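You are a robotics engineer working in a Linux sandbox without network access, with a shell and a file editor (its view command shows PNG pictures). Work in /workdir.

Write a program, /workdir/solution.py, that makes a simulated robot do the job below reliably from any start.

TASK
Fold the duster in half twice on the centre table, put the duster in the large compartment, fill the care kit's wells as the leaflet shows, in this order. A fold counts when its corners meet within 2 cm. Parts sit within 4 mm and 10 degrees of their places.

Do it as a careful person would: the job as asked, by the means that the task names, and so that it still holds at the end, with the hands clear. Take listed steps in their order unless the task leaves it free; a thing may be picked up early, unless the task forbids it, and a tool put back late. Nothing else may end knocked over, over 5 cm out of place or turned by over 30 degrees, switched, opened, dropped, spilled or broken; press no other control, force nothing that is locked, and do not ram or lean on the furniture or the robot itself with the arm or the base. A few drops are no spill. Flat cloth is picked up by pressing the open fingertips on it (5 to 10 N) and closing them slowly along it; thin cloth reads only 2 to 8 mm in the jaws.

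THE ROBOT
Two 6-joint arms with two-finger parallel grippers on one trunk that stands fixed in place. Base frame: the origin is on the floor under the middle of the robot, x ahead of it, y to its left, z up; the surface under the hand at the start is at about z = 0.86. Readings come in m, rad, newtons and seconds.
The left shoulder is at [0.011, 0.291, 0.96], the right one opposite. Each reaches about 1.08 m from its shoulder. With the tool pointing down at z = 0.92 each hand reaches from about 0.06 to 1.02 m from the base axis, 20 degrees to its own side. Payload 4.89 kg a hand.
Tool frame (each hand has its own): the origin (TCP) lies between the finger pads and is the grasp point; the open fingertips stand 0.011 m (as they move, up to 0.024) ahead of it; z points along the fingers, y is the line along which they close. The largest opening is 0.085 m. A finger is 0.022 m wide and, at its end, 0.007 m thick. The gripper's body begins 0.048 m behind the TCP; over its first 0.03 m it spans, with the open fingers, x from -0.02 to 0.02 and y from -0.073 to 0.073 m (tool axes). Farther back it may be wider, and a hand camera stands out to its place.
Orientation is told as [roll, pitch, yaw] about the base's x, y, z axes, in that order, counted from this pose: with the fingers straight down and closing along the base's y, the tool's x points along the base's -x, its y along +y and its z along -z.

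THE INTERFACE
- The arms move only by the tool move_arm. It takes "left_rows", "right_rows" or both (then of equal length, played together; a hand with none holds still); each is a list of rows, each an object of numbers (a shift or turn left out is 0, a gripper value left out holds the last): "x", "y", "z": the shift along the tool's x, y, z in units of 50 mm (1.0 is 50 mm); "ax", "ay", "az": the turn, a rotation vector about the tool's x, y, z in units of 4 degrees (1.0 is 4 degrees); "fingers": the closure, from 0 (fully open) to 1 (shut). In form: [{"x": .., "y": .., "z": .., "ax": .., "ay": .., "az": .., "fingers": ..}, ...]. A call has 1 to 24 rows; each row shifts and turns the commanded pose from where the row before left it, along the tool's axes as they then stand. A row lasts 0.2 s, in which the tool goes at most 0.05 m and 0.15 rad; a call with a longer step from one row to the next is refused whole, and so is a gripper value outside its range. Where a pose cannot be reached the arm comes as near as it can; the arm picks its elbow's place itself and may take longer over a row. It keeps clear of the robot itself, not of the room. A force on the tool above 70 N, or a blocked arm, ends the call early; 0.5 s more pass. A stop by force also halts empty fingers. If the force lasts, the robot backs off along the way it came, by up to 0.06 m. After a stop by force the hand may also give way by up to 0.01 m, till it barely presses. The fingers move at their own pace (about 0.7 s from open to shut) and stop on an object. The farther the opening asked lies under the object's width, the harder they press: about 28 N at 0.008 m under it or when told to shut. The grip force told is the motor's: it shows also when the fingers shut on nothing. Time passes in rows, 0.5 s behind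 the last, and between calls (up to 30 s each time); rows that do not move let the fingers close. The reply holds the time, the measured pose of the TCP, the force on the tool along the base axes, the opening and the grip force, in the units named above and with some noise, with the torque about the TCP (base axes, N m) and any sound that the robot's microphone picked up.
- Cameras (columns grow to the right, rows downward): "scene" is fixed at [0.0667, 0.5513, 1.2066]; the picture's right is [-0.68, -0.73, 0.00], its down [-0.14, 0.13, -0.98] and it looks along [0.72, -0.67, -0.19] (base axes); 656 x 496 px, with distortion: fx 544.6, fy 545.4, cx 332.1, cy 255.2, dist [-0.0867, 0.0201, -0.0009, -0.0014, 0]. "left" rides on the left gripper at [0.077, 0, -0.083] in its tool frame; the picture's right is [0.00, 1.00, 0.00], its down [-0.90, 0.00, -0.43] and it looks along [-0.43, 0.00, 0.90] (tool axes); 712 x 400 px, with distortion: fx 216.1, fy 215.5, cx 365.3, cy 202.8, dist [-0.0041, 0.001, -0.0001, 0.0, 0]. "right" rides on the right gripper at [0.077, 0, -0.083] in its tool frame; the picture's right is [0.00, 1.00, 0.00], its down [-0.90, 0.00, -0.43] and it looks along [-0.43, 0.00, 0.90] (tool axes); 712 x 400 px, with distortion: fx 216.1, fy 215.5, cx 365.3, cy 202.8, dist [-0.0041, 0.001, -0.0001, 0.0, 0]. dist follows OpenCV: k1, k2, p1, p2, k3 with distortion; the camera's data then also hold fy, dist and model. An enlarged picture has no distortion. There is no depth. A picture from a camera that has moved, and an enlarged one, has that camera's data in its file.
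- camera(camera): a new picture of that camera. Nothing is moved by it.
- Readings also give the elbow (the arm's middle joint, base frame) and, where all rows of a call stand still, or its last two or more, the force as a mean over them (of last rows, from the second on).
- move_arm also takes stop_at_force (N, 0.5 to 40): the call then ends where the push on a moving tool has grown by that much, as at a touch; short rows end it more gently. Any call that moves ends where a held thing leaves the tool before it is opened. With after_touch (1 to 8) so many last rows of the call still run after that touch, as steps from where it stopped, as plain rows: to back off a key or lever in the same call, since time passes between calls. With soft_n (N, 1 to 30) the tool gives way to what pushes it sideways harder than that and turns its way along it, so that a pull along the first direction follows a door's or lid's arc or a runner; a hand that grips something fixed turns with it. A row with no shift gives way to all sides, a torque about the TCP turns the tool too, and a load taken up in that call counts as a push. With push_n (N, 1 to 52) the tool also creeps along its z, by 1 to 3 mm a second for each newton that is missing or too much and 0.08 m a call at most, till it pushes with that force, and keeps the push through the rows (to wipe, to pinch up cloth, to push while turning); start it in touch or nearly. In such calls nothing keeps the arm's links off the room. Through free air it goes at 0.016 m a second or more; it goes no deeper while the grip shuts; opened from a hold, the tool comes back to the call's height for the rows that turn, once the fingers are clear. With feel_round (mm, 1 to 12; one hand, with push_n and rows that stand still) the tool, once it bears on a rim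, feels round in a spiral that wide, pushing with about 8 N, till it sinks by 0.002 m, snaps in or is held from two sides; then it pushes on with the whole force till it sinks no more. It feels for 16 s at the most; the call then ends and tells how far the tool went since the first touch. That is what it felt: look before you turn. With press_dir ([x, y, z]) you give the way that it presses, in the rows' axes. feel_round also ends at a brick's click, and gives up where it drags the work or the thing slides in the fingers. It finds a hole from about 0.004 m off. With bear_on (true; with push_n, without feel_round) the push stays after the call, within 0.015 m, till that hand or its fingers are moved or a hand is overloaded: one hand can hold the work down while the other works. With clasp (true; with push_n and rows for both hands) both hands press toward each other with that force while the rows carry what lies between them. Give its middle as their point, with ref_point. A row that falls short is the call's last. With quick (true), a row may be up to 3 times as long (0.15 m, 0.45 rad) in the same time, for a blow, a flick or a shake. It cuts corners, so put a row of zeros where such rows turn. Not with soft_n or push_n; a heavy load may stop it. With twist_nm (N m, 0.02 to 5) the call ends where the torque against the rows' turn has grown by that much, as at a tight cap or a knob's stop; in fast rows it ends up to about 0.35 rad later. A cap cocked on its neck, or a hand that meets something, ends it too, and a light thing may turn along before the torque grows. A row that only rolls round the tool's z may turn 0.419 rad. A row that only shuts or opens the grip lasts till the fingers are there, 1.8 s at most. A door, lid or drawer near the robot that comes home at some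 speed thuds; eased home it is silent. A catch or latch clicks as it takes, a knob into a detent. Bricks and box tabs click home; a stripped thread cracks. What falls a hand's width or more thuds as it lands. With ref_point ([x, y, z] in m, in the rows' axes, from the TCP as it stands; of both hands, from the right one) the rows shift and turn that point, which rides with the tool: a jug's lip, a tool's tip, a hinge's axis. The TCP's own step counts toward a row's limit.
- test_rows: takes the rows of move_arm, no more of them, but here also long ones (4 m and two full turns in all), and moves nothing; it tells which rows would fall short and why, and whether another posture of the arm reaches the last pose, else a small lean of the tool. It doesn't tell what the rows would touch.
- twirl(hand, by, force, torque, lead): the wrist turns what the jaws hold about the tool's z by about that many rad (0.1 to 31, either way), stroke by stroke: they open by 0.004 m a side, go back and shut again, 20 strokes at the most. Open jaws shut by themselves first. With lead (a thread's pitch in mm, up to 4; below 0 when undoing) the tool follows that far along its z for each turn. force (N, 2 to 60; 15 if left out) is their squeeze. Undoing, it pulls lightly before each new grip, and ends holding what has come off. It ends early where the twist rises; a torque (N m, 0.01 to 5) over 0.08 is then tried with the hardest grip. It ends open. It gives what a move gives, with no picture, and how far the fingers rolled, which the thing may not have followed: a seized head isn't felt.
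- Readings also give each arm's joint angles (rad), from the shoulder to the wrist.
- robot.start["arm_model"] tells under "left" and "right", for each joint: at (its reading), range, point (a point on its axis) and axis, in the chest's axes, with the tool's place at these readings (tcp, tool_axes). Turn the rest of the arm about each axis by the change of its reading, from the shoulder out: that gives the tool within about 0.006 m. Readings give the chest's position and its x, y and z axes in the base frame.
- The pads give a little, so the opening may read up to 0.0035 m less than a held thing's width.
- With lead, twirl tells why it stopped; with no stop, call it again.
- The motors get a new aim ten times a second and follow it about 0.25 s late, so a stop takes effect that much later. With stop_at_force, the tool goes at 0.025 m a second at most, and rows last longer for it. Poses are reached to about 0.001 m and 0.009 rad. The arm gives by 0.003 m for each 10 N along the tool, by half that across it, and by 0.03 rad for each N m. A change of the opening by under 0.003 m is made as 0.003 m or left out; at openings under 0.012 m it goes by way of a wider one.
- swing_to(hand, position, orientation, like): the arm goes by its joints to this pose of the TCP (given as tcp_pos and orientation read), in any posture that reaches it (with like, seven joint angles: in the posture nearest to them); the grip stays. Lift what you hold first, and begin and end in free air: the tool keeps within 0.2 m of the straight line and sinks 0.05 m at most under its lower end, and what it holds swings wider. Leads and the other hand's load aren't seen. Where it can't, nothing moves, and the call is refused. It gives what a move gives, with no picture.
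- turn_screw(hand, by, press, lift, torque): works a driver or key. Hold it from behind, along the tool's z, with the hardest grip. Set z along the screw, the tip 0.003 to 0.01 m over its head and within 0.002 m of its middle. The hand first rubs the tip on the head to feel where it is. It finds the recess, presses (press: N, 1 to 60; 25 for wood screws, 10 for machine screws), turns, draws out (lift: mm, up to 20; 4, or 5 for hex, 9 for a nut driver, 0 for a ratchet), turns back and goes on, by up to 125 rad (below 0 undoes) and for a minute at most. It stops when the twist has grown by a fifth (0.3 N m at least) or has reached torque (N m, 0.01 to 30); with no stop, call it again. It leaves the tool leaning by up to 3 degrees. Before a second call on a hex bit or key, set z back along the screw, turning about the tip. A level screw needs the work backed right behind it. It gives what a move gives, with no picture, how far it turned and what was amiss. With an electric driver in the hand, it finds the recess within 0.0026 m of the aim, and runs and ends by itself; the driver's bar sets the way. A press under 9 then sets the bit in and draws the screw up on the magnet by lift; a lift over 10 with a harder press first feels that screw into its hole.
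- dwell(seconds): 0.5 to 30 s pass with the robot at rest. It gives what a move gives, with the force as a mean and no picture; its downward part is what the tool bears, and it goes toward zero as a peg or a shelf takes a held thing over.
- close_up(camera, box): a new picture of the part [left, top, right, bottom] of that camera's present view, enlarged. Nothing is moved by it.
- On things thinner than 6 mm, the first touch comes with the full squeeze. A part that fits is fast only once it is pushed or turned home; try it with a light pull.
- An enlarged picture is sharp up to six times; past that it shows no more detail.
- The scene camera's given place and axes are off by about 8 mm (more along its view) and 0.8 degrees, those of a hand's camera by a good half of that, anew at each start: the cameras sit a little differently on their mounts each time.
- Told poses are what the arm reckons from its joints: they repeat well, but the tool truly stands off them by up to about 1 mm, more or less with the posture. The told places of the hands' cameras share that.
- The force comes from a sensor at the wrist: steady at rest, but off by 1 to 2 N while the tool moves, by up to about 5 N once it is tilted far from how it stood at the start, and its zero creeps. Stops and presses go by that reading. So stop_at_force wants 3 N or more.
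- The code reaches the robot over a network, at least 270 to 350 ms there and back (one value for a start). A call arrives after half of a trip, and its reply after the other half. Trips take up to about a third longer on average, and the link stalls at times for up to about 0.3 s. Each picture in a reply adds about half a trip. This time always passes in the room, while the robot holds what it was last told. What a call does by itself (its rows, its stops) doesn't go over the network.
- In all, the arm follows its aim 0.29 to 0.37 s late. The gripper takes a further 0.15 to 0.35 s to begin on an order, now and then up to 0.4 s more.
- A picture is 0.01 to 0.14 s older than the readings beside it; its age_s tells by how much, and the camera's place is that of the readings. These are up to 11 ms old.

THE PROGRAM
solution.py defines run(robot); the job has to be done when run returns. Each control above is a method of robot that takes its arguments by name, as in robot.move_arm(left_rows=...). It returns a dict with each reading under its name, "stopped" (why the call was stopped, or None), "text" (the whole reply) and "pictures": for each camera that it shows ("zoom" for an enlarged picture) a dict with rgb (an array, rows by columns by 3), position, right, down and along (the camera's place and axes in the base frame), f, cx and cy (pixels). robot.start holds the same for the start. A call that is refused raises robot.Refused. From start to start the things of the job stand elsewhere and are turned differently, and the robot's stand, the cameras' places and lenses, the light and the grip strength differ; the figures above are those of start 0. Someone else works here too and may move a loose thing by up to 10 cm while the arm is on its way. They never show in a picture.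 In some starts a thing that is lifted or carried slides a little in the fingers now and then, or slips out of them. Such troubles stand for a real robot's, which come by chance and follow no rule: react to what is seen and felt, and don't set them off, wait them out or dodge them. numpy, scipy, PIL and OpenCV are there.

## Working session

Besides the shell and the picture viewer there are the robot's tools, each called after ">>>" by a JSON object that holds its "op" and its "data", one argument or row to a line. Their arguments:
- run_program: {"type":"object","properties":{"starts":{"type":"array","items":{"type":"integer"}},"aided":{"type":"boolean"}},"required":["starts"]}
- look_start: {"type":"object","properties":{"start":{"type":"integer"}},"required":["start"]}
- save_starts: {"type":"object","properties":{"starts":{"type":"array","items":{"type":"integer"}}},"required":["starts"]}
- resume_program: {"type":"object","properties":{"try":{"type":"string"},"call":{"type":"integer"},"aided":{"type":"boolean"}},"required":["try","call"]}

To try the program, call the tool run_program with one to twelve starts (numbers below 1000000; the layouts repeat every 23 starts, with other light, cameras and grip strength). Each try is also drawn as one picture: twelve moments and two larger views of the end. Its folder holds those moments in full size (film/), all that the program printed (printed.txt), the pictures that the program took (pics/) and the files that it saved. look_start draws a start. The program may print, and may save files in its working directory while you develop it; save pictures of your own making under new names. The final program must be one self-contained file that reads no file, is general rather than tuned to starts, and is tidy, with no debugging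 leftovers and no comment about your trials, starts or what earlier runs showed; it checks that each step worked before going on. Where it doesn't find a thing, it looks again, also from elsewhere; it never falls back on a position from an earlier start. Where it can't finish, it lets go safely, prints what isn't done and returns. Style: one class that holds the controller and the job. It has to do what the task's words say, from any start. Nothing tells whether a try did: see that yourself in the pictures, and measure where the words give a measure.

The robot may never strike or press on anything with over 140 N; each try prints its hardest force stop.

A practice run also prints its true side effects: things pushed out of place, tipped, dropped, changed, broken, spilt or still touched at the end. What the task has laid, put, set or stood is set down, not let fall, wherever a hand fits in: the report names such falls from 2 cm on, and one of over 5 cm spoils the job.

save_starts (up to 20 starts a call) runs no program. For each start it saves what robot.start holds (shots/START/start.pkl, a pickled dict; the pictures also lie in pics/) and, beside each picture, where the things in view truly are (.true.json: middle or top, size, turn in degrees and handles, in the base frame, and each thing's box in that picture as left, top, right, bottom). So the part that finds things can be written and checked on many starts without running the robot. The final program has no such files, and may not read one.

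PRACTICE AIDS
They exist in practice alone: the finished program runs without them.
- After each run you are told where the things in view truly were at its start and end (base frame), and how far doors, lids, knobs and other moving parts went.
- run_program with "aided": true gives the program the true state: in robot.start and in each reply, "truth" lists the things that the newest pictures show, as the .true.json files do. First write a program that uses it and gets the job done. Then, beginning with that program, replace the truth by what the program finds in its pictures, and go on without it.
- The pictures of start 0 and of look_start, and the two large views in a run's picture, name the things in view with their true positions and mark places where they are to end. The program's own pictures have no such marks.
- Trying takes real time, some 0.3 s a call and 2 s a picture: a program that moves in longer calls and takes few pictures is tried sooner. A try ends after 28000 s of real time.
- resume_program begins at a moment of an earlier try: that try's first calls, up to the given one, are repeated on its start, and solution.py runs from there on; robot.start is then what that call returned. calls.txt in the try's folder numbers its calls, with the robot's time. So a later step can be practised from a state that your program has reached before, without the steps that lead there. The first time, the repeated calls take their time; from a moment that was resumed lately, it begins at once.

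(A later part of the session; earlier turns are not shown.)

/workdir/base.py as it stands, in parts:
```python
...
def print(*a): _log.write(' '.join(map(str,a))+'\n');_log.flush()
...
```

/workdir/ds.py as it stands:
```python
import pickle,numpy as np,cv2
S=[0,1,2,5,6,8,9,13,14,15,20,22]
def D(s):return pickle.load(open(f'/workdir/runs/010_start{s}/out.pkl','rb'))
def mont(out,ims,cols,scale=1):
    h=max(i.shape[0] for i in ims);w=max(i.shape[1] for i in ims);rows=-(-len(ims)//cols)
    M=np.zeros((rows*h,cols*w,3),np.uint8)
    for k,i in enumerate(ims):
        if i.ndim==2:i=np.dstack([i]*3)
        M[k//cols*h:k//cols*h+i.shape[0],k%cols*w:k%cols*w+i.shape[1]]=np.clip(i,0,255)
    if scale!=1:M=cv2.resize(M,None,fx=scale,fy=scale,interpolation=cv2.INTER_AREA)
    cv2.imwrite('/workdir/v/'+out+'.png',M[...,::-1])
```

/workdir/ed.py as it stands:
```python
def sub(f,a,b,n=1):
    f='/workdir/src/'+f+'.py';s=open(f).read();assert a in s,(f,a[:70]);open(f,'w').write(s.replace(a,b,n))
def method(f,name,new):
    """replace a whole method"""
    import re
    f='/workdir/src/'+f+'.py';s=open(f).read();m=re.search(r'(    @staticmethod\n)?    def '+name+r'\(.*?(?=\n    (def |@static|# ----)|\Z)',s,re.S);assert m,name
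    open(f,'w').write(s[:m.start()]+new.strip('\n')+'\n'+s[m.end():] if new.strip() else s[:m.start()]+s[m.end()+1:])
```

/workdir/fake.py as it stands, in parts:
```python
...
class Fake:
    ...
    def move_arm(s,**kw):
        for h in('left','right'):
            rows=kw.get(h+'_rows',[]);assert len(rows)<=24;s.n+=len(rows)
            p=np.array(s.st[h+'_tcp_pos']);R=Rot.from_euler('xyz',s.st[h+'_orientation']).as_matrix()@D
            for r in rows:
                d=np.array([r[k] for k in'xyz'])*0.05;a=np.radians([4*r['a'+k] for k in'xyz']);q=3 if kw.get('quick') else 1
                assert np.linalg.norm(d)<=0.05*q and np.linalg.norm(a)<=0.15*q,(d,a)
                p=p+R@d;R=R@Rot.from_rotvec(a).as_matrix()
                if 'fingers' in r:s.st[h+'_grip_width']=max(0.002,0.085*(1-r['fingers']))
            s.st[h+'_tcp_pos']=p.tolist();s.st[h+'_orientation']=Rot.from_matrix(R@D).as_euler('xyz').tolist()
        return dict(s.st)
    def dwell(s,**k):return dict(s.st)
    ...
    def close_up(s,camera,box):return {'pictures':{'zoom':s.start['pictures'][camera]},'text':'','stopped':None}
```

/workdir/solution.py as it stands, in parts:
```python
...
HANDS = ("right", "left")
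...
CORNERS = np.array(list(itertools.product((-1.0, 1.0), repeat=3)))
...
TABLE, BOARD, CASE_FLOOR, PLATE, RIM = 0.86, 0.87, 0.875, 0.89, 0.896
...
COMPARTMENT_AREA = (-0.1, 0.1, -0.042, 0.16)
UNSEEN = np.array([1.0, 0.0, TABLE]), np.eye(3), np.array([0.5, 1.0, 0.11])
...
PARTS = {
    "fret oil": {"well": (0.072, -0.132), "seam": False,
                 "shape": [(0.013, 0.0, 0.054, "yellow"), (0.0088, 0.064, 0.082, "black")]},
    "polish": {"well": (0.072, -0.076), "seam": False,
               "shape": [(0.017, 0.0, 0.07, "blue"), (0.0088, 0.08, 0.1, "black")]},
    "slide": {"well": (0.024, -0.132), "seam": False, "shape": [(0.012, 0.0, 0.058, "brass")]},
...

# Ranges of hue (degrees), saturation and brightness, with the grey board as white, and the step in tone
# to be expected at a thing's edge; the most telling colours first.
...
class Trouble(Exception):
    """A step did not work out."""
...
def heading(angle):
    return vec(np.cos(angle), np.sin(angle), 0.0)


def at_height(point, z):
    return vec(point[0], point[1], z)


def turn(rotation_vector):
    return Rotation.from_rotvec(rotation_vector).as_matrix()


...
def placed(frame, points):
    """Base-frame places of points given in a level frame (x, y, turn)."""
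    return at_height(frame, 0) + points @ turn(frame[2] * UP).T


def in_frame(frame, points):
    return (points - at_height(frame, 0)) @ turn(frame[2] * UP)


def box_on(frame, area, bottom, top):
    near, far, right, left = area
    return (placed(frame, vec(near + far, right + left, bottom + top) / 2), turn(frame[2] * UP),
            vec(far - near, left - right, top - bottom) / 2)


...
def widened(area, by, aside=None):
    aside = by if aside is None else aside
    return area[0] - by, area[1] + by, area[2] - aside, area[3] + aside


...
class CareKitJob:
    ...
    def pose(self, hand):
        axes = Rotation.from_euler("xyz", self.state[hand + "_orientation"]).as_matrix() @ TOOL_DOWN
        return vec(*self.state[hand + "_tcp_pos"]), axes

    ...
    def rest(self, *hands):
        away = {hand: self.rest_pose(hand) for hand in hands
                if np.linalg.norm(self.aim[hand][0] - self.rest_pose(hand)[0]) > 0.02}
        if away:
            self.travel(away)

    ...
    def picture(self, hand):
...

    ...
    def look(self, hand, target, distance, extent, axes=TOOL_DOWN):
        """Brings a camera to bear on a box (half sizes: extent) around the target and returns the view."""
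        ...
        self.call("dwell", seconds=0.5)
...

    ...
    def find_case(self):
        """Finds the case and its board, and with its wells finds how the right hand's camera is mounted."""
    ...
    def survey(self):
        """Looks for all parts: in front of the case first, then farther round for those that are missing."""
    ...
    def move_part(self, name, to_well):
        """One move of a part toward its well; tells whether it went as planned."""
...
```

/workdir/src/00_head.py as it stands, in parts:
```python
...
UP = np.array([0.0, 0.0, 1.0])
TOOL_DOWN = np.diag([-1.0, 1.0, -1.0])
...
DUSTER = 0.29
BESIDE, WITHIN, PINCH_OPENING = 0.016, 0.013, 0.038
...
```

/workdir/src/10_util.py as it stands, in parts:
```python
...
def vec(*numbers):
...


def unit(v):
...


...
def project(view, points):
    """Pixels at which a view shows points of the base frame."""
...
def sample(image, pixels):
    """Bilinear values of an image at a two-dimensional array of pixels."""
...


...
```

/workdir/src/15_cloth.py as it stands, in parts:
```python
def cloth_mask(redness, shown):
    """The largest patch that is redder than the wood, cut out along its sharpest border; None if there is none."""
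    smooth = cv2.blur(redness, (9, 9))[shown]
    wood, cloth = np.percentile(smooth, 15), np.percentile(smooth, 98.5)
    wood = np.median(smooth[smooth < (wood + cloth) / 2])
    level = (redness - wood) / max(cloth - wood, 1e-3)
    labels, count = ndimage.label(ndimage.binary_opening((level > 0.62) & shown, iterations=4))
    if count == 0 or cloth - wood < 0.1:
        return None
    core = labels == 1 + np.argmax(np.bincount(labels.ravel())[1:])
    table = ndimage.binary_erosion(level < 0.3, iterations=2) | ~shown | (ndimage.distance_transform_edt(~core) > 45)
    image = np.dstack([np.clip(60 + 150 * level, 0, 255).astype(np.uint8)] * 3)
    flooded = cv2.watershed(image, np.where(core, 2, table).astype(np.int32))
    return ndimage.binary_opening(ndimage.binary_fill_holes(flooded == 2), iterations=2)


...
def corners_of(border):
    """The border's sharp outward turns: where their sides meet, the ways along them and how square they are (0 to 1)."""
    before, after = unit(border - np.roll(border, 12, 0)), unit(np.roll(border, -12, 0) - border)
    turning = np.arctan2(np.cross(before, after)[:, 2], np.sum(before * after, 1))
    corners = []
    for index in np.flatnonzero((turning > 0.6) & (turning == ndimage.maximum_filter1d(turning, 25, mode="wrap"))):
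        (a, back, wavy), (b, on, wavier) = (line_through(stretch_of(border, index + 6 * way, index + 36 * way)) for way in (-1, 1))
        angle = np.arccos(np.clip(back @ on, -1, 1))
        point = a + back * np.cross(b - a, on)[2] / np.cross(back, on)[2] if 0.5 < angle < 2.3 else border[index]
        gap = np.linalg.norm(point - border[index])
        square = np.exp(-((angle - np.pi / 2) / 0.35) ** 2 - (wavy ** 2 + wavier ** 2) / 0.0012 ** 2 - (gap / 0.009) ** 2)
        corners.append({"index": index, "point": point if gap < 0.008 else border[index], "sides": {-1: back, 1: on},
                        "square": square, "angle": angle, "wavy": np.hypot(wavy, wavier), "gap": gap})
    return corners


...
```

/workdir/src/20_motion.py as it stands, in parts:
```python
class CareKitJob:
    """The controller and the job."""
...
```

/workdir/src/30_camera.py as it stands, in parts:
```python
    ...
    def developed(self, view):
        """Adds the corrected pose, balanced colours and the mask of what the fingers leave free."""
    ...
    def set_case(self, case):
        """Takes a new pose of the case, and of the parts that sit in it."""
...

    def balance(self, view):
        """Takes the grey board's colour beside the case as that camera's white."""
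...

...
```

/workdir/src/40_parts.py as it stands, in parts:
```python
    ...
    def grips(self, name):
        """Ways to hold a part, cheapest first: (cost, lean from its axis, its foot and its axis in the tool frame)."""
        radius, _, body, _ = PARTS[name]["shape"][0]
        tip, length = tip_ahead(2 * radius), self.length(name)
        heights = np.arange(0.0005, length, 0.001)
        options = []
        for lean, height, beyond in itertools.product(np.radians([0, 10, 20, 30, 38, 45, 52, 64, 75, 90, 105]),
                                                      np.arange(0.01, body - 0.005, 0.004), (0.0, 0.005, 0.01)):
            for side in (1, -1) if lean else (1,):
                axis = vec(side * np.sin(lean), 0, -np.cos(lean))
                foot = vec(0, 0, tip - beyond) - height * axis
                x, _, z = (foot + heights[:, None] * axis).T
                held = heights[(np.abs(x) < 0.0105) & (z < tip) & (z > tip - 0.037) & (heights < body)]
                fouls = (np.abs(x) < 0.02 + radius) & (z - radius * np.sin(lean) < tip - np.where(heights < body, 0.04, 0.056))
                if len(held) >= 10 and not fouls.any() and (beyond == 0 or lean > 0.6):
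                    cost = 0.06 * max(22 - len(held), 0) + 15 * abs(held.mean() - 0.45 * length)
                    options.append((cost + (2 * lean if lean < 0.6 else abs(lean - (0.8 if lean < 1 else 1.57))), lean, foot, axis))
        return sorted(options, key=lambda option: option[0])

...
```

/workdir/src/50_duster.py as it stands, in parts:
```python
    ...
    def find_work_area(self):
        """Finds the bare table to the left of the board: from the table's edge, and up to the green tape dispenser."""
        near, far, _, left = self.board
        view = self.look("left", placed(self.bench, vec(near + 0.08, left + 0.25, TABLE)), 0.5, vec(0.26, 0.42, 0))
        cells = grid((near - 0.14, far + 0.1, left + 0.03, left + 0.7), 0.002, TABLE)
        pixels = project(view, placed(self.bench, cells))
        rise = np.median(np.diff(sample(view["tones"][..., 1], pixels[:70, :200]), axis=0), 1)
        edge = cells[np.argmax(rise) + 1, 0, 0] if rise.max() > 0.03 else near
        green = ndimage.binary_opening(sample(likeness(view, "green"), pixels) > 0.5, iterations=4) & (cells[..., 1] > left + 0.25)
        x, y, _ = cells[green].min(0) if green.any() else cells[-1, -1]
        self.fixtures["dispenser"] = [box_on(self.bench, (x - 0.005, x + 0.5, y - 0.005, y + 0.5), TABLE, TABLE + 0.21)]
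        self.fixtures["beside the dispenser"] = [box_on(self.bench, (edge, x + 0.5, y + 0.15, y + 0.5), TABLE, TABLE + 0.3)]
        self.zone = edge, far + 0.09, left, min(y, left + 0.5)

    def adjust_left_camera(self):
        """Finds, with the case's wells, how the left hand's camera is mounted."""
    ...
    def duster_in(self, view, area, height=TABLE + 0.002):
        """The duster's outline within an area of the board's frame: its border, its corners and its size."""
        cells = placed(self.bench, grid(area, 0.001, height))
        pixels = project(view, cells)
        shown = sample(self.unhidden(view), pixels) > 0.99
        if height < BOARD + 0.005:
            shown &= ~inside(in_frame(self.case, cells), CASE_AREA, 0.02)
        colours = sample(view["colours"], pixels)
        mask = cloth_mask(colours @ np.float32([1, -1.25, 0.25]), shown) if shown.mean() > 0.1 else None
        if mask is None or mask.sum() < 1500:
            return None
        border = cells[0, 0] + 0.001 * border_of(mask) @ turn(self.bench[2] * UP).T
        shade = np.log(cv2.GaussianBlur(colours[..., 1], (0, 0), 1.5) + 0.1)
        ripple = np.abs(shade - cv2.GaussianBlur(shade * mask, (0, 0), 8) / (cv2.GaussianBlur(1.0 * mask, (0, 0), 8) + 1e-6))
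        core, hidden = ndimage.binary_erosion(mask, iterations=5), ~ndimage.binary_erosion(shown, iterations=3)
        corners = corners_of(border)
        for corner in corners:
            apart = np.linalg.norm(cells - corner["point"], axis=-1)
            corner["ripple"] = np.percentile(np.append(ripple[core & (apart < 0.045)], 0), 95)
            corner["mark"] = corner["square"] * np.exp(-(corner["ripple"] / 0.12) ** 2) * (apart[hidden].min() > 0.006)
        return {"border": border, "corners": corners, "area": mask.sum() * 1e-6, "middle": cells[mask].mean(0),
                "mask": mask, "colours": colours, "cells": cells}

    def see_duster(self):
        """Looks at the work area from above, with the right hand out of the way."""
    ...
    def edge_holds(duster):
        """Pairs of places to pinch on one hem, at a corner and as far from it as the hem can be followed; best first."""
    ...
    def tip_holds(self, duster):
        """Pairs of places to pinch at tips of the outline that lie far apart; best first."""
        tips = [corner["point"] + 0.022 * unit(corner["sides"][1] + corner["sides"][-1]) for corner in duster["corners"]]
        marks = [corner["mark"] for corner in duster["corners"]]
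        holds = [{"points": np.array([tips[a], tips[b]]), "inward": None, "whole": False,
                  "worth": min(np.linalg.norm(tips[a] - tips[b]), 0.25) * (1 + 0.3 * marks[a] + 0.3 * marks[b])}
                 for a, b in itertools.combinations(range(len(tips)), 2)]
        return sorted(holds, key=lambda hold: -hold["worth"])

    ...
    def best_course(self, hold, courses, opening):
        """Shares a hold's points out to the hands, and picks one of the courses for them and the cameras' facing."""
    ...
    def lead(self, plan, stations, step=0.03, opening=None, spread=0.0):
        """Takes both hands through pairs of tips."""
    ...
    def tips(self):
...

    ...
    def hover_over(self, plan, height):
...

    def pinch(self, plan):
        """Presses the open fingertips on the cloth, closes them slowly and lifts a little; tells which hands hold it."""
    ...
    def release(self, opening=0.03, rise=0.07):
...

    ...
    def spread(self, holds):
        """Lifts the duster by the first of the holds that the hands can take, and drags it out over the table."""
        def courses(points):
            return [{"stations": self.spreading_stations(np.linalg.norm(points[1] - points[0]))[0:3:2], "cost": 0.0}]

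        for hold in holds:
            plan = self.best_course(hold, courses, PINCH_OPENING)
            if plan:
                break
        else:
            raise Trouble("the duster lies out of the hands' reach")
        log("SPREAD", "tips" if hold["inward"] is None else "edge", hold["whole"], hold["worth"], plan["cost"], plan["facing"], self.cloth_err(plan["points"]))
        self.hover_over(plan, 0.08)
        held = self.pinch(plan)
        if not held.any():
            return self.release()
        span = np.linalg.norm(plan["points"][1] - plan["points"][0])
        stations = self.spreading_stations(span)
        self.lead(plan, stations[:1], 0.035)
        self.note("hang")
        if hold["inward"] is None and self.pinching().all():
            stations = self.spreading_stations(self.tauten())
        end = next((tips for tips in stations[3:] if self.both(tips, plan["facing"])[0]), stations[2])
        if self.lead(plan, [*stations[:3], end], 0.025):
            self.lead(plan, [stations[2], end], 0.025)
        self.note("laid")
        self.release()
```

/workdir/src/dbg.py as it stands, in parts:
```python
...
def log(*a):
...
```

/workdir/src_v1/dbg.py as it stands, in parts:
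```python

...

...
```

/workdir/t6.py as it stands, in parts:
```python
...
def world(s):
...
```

View /workdir/v/a.png

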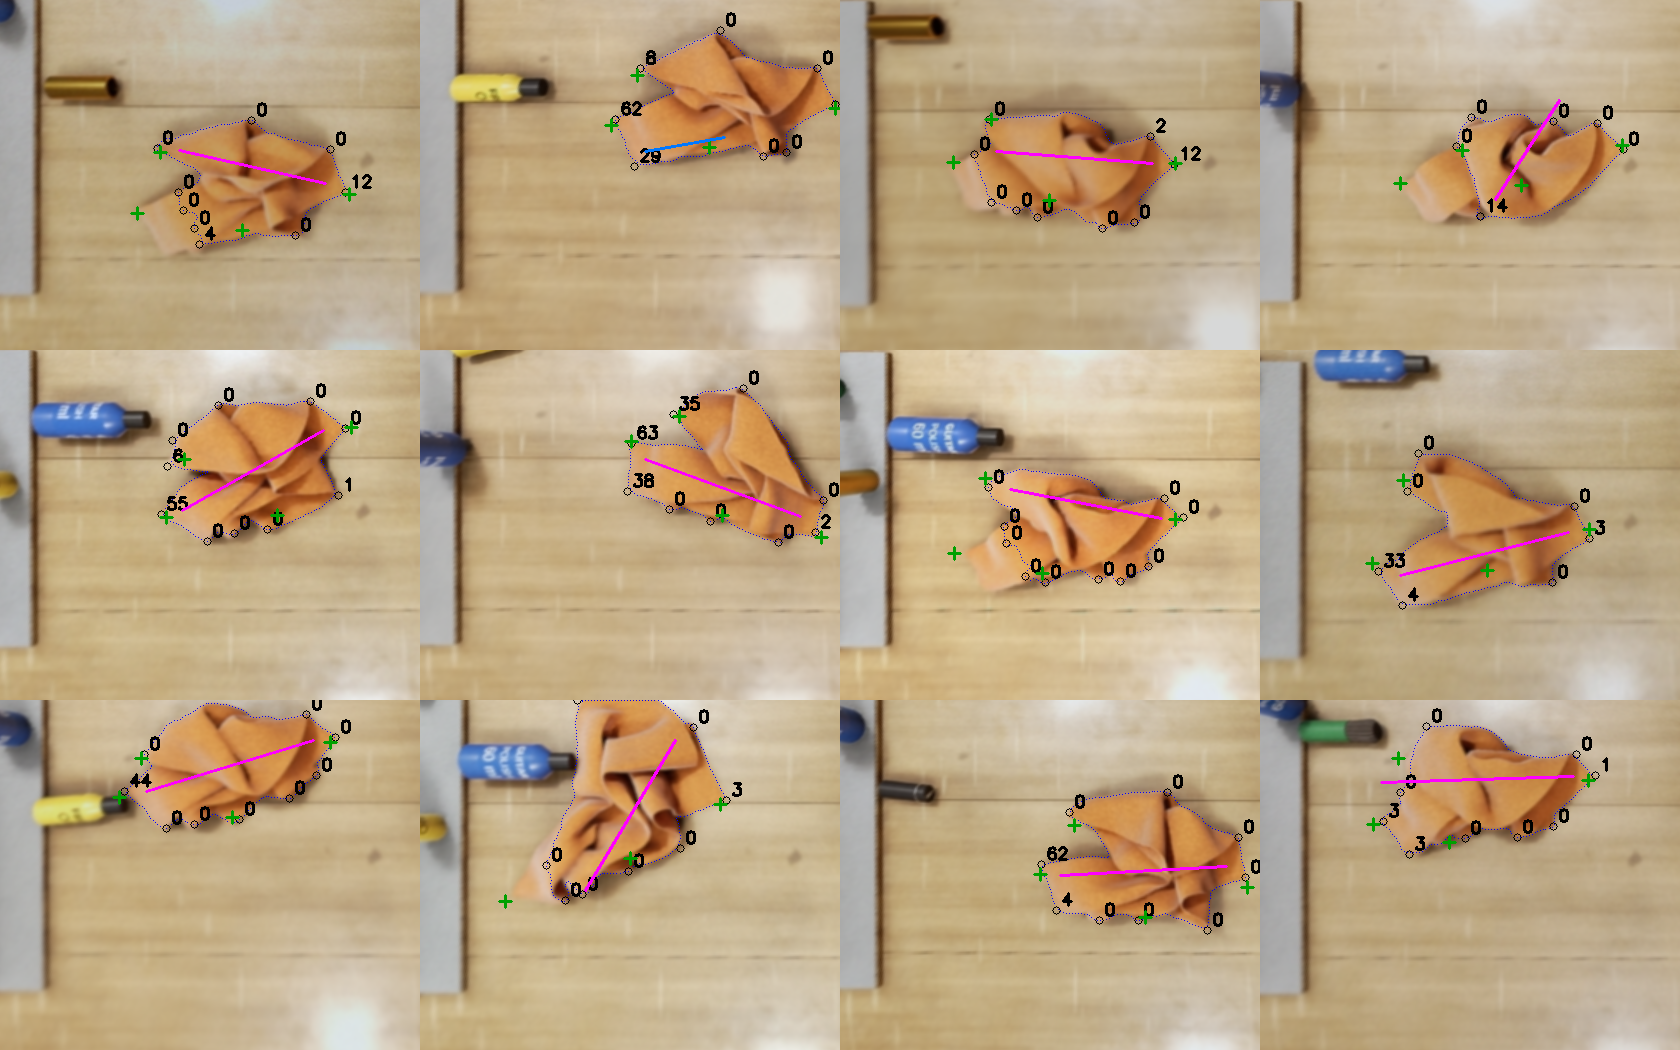

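```bash
cd /workdir; cat > tmp/b.py <<'E'
from rp import *
from ds import D,S
rows=[]
for s in S:
    d=D(s);c=d['c'];j=CareKitJob(fake.Fake(s));j.set_case(vec(c[0],c[1]-.059,0));j.bench=j.case;j.board=(-.182,.114,-.222,.222)
    v=d['zone'];v.setdefault('told',(v['position'],v['axes']));v.setdefault('hand','left');v.setdefault('tool',(vec(0,0,3),TOOL_DOWN));v.setdefault('opening',.085)
    v=j.developed(v);j.balance(v);v=j.developed(v)
    T=[t for t in d['truth'] if t['name']=='duster'][0];C=np.array(T['own_corners']);m=vec(*T['centre'])
    col=lambda p:sample(v['colours'],project(v,p[None,None]))[0,0]
    pts={'c0':C[0]+.015*unit(m-C[0]),'c0out':C[0]-.02*unit(m-C[0]),'c2':C[2]+.015*unit(m-C[2]),'c2out':C[2]-.02*unit(m-C[2]),'shadow':c+vec(-.05,.62,-.015),'far':c+vec(.15,.3,-.015)}
    rows.append([col(p) for p in pts.values()])
    print(s,np.round(j.white['left']),np.round(rows[-1],2).tolist())
R=np.array(rows)
for k in (0.25,0.4,0.5,0.6,0.75):
    x=R@vec(1,-1-k,k);print(k,np.round(x.mean(0),3),np.round(x.std(0),3),np.round(x.min(0),2),np.round(x.max(0),2))
E
PYTHONPATH=.:$PYTHONPATH python3 tmp/b.py | sed 's/0000*[0-9]*//g; s/9999*[0-9]*/9/g' | tail -5
```

```text
0.25 [0.193 0.064 0.282 0.07  0.068 0.071] [0.046 0.019 0.081 0.009 0.012 0.012] [0.07 0.01 0.09 0.06 0.05 0.06] [0.25 0.09 0.4  0.09 0.09 0.1 ]
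0.4 [0.15  0.029 0.227 0.037 0.032 0.033] [0.044 0.016 0.08  0.009 0.011 0.011] [ 0.04 -0.01  0.05  0.03  0.02  0.02] [0.21 0.05 0.35 0.06 0.05 0.06]
0.5 [0.121 0.005 0.191 0.015 0.008 0.008] [0.043 0.016 0.08  0.009 0.011 0.011] [ 0.01 -0.03  0.03  0.   -0.01 -0.01] [0.18 0.03 0.31 0.04 0.03 0.03]
0.6 [ 0.092 -0.019  0.155 -0.007 -0.016 -0.017] [0.042 0.016 0.08  0.011 0.011 0.011] [-0.02 -0.05  0.   -0.02 -0.03 -0.03] [0.15 0.01 0.27 0.01 0.01 0.01]
0.75 [ 0.049 -0.054  0.101 -0.039 -0.051 -0.055] [0.042 0.017 0.08  0.013 0.012 0.011] [-0.06 -0.07 -0.03 -0.06 -0.07 -0.07] [ 0.12 -0.02  0.22 -0.02 -0.03 -0.03]
```

```bash
cd /workdir; python3 - <<'E'
from ed import *
sub('15_cloth','level > 0.62','level > 0.4');sub('15_cloth','level < 0.3,','level < 0.18,');sub('50_duster','[1, -1.25, 0.25]','[1, -1.35, 0.35]')
sub('50_duster','''corner["point"] + 0.022 * unit(corner["sides"][1] + corner["sides"][-1])''','''corner["point"] + 0.022 * corner["inward"]''')
sub('15_cloth','''"square": square,''','''"inward": np.cross(UP, unit(before[index] + after[index])), "square": square,''')
E
PYTHONPATH=.:$PYTHONPATH python3 tmp/a.py >/dev/null
```

```text
(no output)
```

View /workdir/v/a.png

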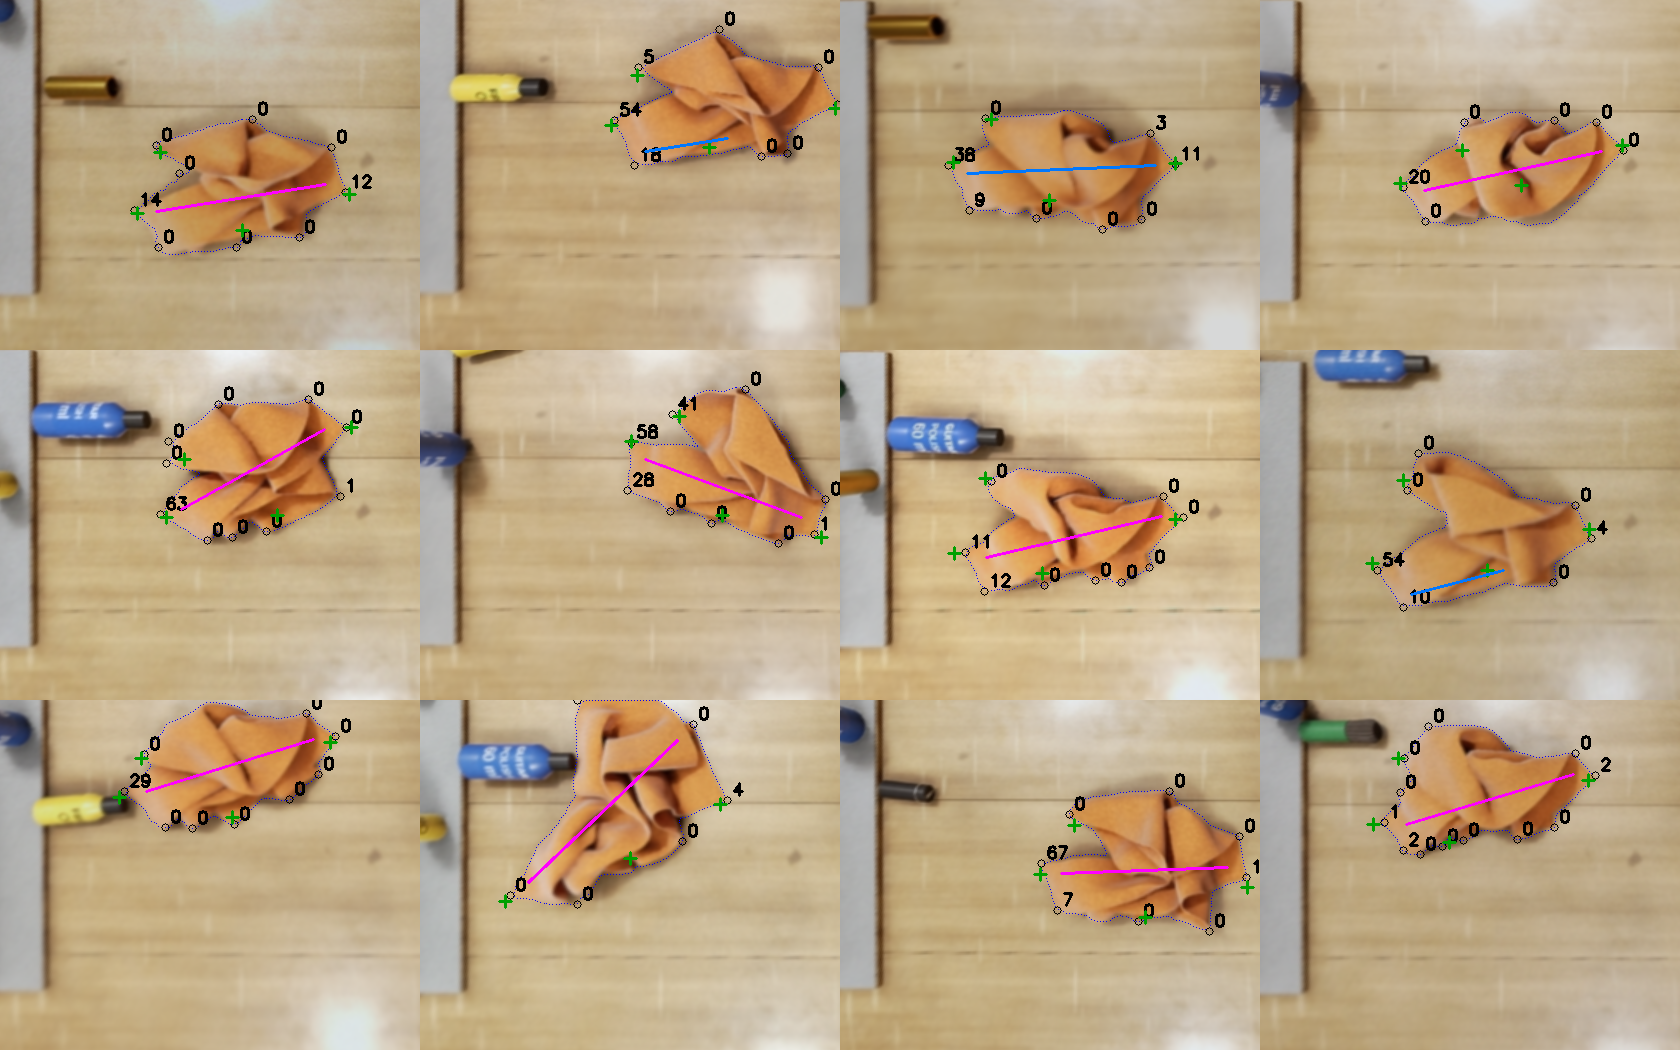

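```bash
cd /workdir; cat >> src/50_duster.py <<'E'

    def folding_courses(self, hold, points):
        """Ways to lay the duster for a fold, in several directions, each as near to the right arm as there is room."""
        near, _, right, _ = self.zone
        span, held = np.linalg.norm(points[1] - points[0]), unit(points[1] - points[0])
        side = np.sign(hold["inward"] @ np.cross(held, UP))
        for angle in np.radians([90, 70, 110, 45, 135, 20, 0]):
            line = heading(angle)
            away = side * np.cross(line, UP)
            floor = np.array([s * away + t * line for s in (-0.045, 0.2) for t in (-0.025, span + 0.025)])
            origin = vec(near + 0.005, right + 0.02, TABLE) - floor.min(0)
            stations = [placed(self.bench, origin + s * away + h * UP + np.outer([0, span], line)) for s, h in FOLD_PATH]
            yield {"stations": [stations[0], stations[1], stations[-1]], "path": stations, "away": away @ turn(self.bench[2] * UP).T,
                   "cost": 0.1 * abs(angle - np.pi / 2)}

    def corner_near(self, hand, place, sides):
        """The duster's corner near a place, with sides that run about as given, as one hand's camera shows it; or None."""
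        view = self.close_up(hand, place + vec(0.07, 0.07, 0) * CORNERS)
        x, y, _ = in_frame(self.bench, place)
        duster = self.duster_in(view, widened((x, x, y, y), 0.095))
        corners = [corner for corner in (duster["corners"] if duster else ())
                   if corner["inward"] @ unit(sum(sides)) > 0.85 and np.linalg.norm(corner["point"] - place) < 0.055]
        corner = max(corners, key=lambda corner: corner["mark"], default=None)
        log("corner", hand, corner and (round(corner["mark"], 2), round(corner["square"], 2)), corner and self.cloth_err(np.array([corner["point"]] * 2)), corner and (corner["point"] - place) * 1000)
        return corner

    def fold(self, holds, layers):
        """Lifts the duster by one hem, lays half of it down and brings the hem back onto the corners that trail."""
        plans = [self.best_course(hold, lambda points: self.folding_courses(hold, points), PINCH_OPENING + 0.007 * (layers - 1))
                 for hold in holds]
        if not any(plans):
            return None
        plan = min(filter(None, plans), key=lambda plan: plan["cost"])
        path, away = plan["path"], plan["away"]
        log("FOLD", layers, plan["cost"], plan["facing"], "away", away, self.cloth_err(plan["points"]))
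        self.hover_over(plan, 0.05)
        if not self.pinch(plan).all():
            self.release()
            return None
        line = unit(path[0][1] - path[0][0])
        stop = self.lead(plan, path[:1], 0.035)
        self.note("hang")
        stop = stop or self.lead(plan, path[1:4], 0.02)
        self.note("look")
        places = path[-1] - FOLD_PATH[-1][0] * away + np.outer([-BESIDE, BESIDE], line)
        corners = [self.corner_near(hand, at_height(place, TABLE), (away, way * line)) for hand, place, way in zip(HANDS, places, (1, -1))]
        if stop or None in corners:
            self.lead(plan, [path[2], path[1], path[1] + 0.05 * away - 0.06 * UP], 0.025)
            self.release()
            return None
        hem = corners[1]["point"] - corners[0]["point"]
        line, middle = unit(hem), at_height(corners[0]["point"] + hem / 2, TABLE)
        away = np.cross(line, UP) * np.sign(np.cross(line, UP) @ away)
        ends = middle + np.outer([-0.5, 0.5], line) * np.linalg.norm(path[0][1] - path[0][0])
        self.aim = {hand: self.pose(hand) for hand in HANDS}
        self.lead(plan, [ends + s * away + h * UP for s, h in FOLD_PATH[4:]], 0.012)
        self.note("down")
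        self.release()
        self.note("left")
        return away

    @staticmethod
    def rectangle(duster):
        """The smallest rectangle round the duster: its middle, the ways along and across it, its length and its width."""
        (x, y), sizes, angle = cv2.minAreaRect(np.float32(1000 * duster["border"][:, :2]))
        along = heading(np.radians(angle + 90 * (sizes[1] > sizes[0])))
        return vec(x / 1000, y / 1000, TABLE), along, np.cross(UP, along), max(sizes) / 1000, min(sizes) / 1000

    def side_hold(self, duster, outward, within):
        """The hold at the ends of that side of the folded duster which faces most nearly in a direction."""
        middle, along, across, length, width = self.rectangle(duster)
        out, depth, span = max([(way * along, length, width) for way in (-1, 1)] + [(way * across, width, length) for way in (-1, 1)],
                               key=lambda side: side[0] @ outward)
        points = middle + (depth / 2 - within) * out + np.outer([-1, 1], np.cross(UP, out)) * (span / 2 - BESIDE)
        return {"points": points, "inward": -out}

    def stowing_courses(self, hold, points):
        """Ways to drag the folded duster into the compartment."""
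        span, held = np.linalg.norm(points[1] - points[0]), unit(points[1] - points[0])
        side = np.sign(hold["inward"] @ np.cross(held, UP))
        near, far, right, left = COMPARTMENT_AREA
        for angle, aside in itertools.product(np.radians([90, 0, 180]), (0.0, 0.012)):
            line = heading(angle)
            away = side * np.cross(line, UP)
            middle = vec((near + far) / 2 - aside, (right + left) / 2 + aside, CASE_FLOOR)
            path = [placed(self.case, middle + s * away + h * UP + np.outer([-0.5, 0.5], span * line)) for s, h in STOW_PATH]
            yield {"stations": [path[1], path[-1]], "path": path, "cost": 10 * aside}

    def stow(self, duster, crease):
        hold = self.side_hold(duster, crease, 0.02)
        plan = self.best_course(hold, lambda points: self.stowing_courses(hold, points), 0.052)
        if plan is None:
            raise Trouble("the hands cannot take the duster to the compartment")
        log("STOW", plan["cost"], plan["facing"], self.cloth_err(plan["points"]))
        self.hover_over(plan, 0.05)
        self.pinch(plan)
        self.lead(plan, [plan["points"] + 0.19 * UP, plan["path"][0]], 0.025)
        self.note("over")
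        self.picture("left")
        self.lead(plan, plan["path"][1:], 0.012)
        self.note("down")
        self.release()
        self.note("left")

    def clear_work_area(self):
        """Stands the parts that are on the duster's side of the board somewhere else."""
        for name in PARTS:
            for _ in range(4):
                if name in self.parts and in_frame(self.bench, self.middle(name))[1] > self.board[3] - 0.065:
                    self.move_part(name, False)

    def fold_duster(self):
        folds, crease = 0, None
        for _ in range(12):
            duster = self.see_duster()
            middle, along, _, length, width = self.rectangle(duster)
            self.note("SEEN %d %.2f %.3f %.3f" % (folds, duster["area"] / DUSTER ** 2, length, width))
            holds = self.edge_holds(duster) if duster["area"] > 0.33 * DUSTER ** 2 else []
            whole = [hold for hold in holds if hold["whole"] and hold["worth"] > 0.27]
            if folds == 2:
                return duster, crease
            if folds == 1:
                crease = self.fold([self.side_hold(duster, way * along, WITHIN + 0.003) for way in (-1, 1)], 2)
                folds = 0 if crease is None else 2
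            elif whole and duster["area"] > 0.7 * DUSTER ** 2:
                folds = 0 if self.fold(whole[:4], 1) is None else 1
            else:
                self.spread(holds + self.tip_holds(duster))
        raise Trouble("the duster could not be folded")
E
python3 - <<'E'
from ed import *
sub('00_head','# Ranges of hue','''# The fingertips' way (ahead, up) for a fold, from where the trailing hem comes to lie; and into the compartment, from its middle.
FOLD_PATH = (-0.08, 0.3), (0.185, 0.1), (0.15, 0.122), (0.085, 0.088), (0.042, 0.04), (0.022, 0.008)
STOW_PATH = (0.06, 0.185), (0.065, 0.135), (-0.045, 0.012)

# Ranges of hue''')
E
cat > e9.py <<'E'
@guarded
def run(robot):
    s=CareKitJob(robot);t0=time.time();LIMIT[0]=520
    s.rest('left');s.find_case();s.rest('right');s.find_work_area();log('zone',np.array(s.zone),s.fixtures['dispenser'][0][0]-s.fixtures['dispenser'][0][2]-at_height(s.case,0))
    s.fixtures['unseen']=[UNSEEN];s.adjust_left_camera();s.rest('left')
    s.survey();s.clear_work_area()
    s.stow(*s.fold_duster());s.rest('left');s.look('right',placed(s.case,vec(0,.06,PLATE)),.3,vec(.13,.13,0));s.note('END')
E
cat > mk.sh <<'E'
#!/bin/bash
cd /workdir; cat src/[0-8]*.py src/dbg.py "$@" > /workdir/solution.py
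E
./mk.sh e9.py; cat > t8.py <<'E'
# cloth planner test on true layouts with the kinematic stand-in
from t6 import *
import solution
def square(j,m,a,b,ang=0):
    e=heading(ang);f=np.cross(UP,e);C=[m+sx*a/2*e+sy*b/2*f for sx,sy in((-1,-1),(1,-1),(1,1),(-1,1))]
    border=np.vstack([np.linspace(C[i],C[(i+1)%4],int(np.linalg.norm(C[i]-C[(i+1)%4])*1000),endpoint=False) for i in range(4)])
    cs=corners_of(border)
    for c in cs:c['mark']=c['square']
    return {'border':border,'corners':cs,'area':a*b,'middle':m}
solution.log=lambda *a:print('  ',*[np.round(x,2) if isinstance(x,(float,np.ndarray)) else x for x in a]) if a[0] in('FOLD','STOW','SPREAD') else 0
CareKitJob.note=CareKitJob.cloth_err=lambda *a:''
for s in map(int,sys.argv[1:]):
    j=world(s);print(s,j.case);t0=time.time();j.zone=(-.229,.204,.222,.69);j.fixtures['dispenser']=[box_on(j.bench,(-.03,.5,.685,1.2),TABLE,TABLE+.21)]
    j.parts={n:p for n,p in j.parts.items() if p['foot'][1]-j.case[1]<.157}
    j.corner_near=lambda h,p,sd:{'point':p}
    try:
        d=square(j,placed(j.bench,vec(0,.4,TABLE)),.29,.29);j.spread(j.edge_holds(d));j.rest(*HANDS)
        w=j.fold(j.edge_holds(d)[:8],1);m=j.tips().mean(0)+.05*w;m[2]=TABLE;j.rest(*HANDS)
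        d=square(j,m,.145,.29,np.arctan2(w[1],w[0]));al=j.rectangle(d)[1]
        w=j.fold([j.side_hold(d,k*al,.016) for k in(-1,1)],2);m=j.tips().mean(0)+.05*w;m[2]=TABLE;j.rest(*HANDS)
        d=square(j,m,.145,.145,np.arctan2(w[1],w[0]));j.stow(d,w);j.rest(*HANDS)
    except Trouble as e:print('  TROUBLE',e)
    print('  %.1fs'%(time.time()-t0),j.robot.n)
E
sed -i "s/        return dict(s.st)$/        return dict(s.st,text='',stopped=None)/" fake.py; python3 t8.py 0 1 4 10 11 14 19
```

```text
0 [ 0.779 -0.22   0.   ]
   SPREAD edge True 0.41 0.01 (1, -1) 
   FOLD 1 0.0 (1, -1) away [ 1. -0.  0.] 
   FOLD 2 0.3 (-1, 1) away [ 1. -0.  0.] 
   STOW 0.12 (-1, 1) 
  8.0s 816
1 [ 0.879 -0.17   0.   ]
   SPREAD edge True 0.41 1.46 (-1, -1) 
   FOLD 1 0.16 (1, -1) away [ 1. -0.  0.] 
   FOLD 2 0.76 (-1, 1) away [-0.34  0.94  0.  ] 
   STOW 0.73 (-1, 1) 
  6.3s 858
4 [ 0.779 -0.12   0.   ]
   SPREAD edge True 0.41 0.1 (1, -1) 
   FOLD 1 0.04 (1, -1) away [ 1. -0.  0.] 
   FOLD 2 0.33 (-1, 1) away [ 1. -0.  0.] 
   STOW 0.1 (-1, 1) 
  8.4s 827
10 [ 0.779 -0.32   0.   ]
   SPREAD edge True 0.41 0.0 (1, -1) 
   FOLD 1 0.0 (1, -1) away [ 1. -0.  0.] 
   FOLD 2 0.3 (-1, 1) away [ 1. -0.  0.] 
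   STOW 0.26 (-1, 1) 
  8.1s 814
11 [ 0.829 -0.32   0.   ]
   SPREAD edge True 0.41 0.01 (1, -1) 
   FOLD 1 0.0 (1, -1) away [ 1. -0.  0.] 
   FOLD 2 0.3 (-1, 1) away [ 1. -0.  0.] 
   STOW 0.52 (-1, 1) 
  7.2s 810
14 [ 0.829 -0.12   0.   ]
   SPREAD edge True 0.41 0.29 (1, -1) 
   FOLD 1 0.16 (1, -1) away [ 1. -0.  0.] 
   FOLD 2 0.7 (-1, 1) away [ 1. -0.  0.] 
   STOW 0.12 (-1, 1) 
  7.0s 818
19 [ 0.879 -0.22   0.   ]
   SPREAD edge True 0.41 0.17 (1, -1) 
   FOLD 1 0.09 (1, -1) away [ 1. -0.  0.] 
   FOLD 2 0.6 (-1, 1) away [ 1. -0.  0.] 
   STOW 0.38 (-1, 1) 
  7.6s 818
```

```bash
cd /workdir; python3 - <<'E'
from ed import *
sub('50_duster','''        for hold in holds:
            plan = self.best_course(hold, courses, PINCH_OPENING)
            if plan:
                break
        else:
            raise Trouble("the duster lies out of the hands' reach")
''','''        options = []
        for hold in holds:
            if options and hold["worth"] < max(option[0] for option in options):
                break
            plan = self.best_course(hold, courses, PINCH_OPENING)
            if plan:
                options.append((hold["worth"] / (1 + 0.25 * plan["cost"]), hold, plan))
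        if not options:
            raise Trouble("the duster lies out of the hands' reach")
        _, hold, plan = max(options, key=lambda option: option[0])
''')
sub('50_duster','''min(np.linalg.norm(tips[a] - tips[b]), 0.25) * (1 + 0.3 * marks[a] + 0.3 * marks[b])}''','''0.15 * min(np.linalg.norm(tips[a] - tips[b]), 0.25) * (1 + 0.3 * marks[a] + 0.3 * marks[b])}''')
sub('50_duster','self.spread(holds + self.tip_holds(duster))','self.spread(sorted(holds + self.tip_holds(duster), key=lambda hold: -hold["worth"]))')
E
./mk.sh e9.py; python3 t8.py 1
```

```text
1 [ 0.879 -0.17   0.   ]
   SPREAD edge True 0.41 0.29 (1, -1) 
   FOLD 1 0.16 (1, -1) away [ 1. -0.  0.] 
   FOLD 2 0.76 (-1, 1) away [-0.34  0.94  0.  ] 
   STOW 0.73 (-1, 1) 
  7.3s 852
```

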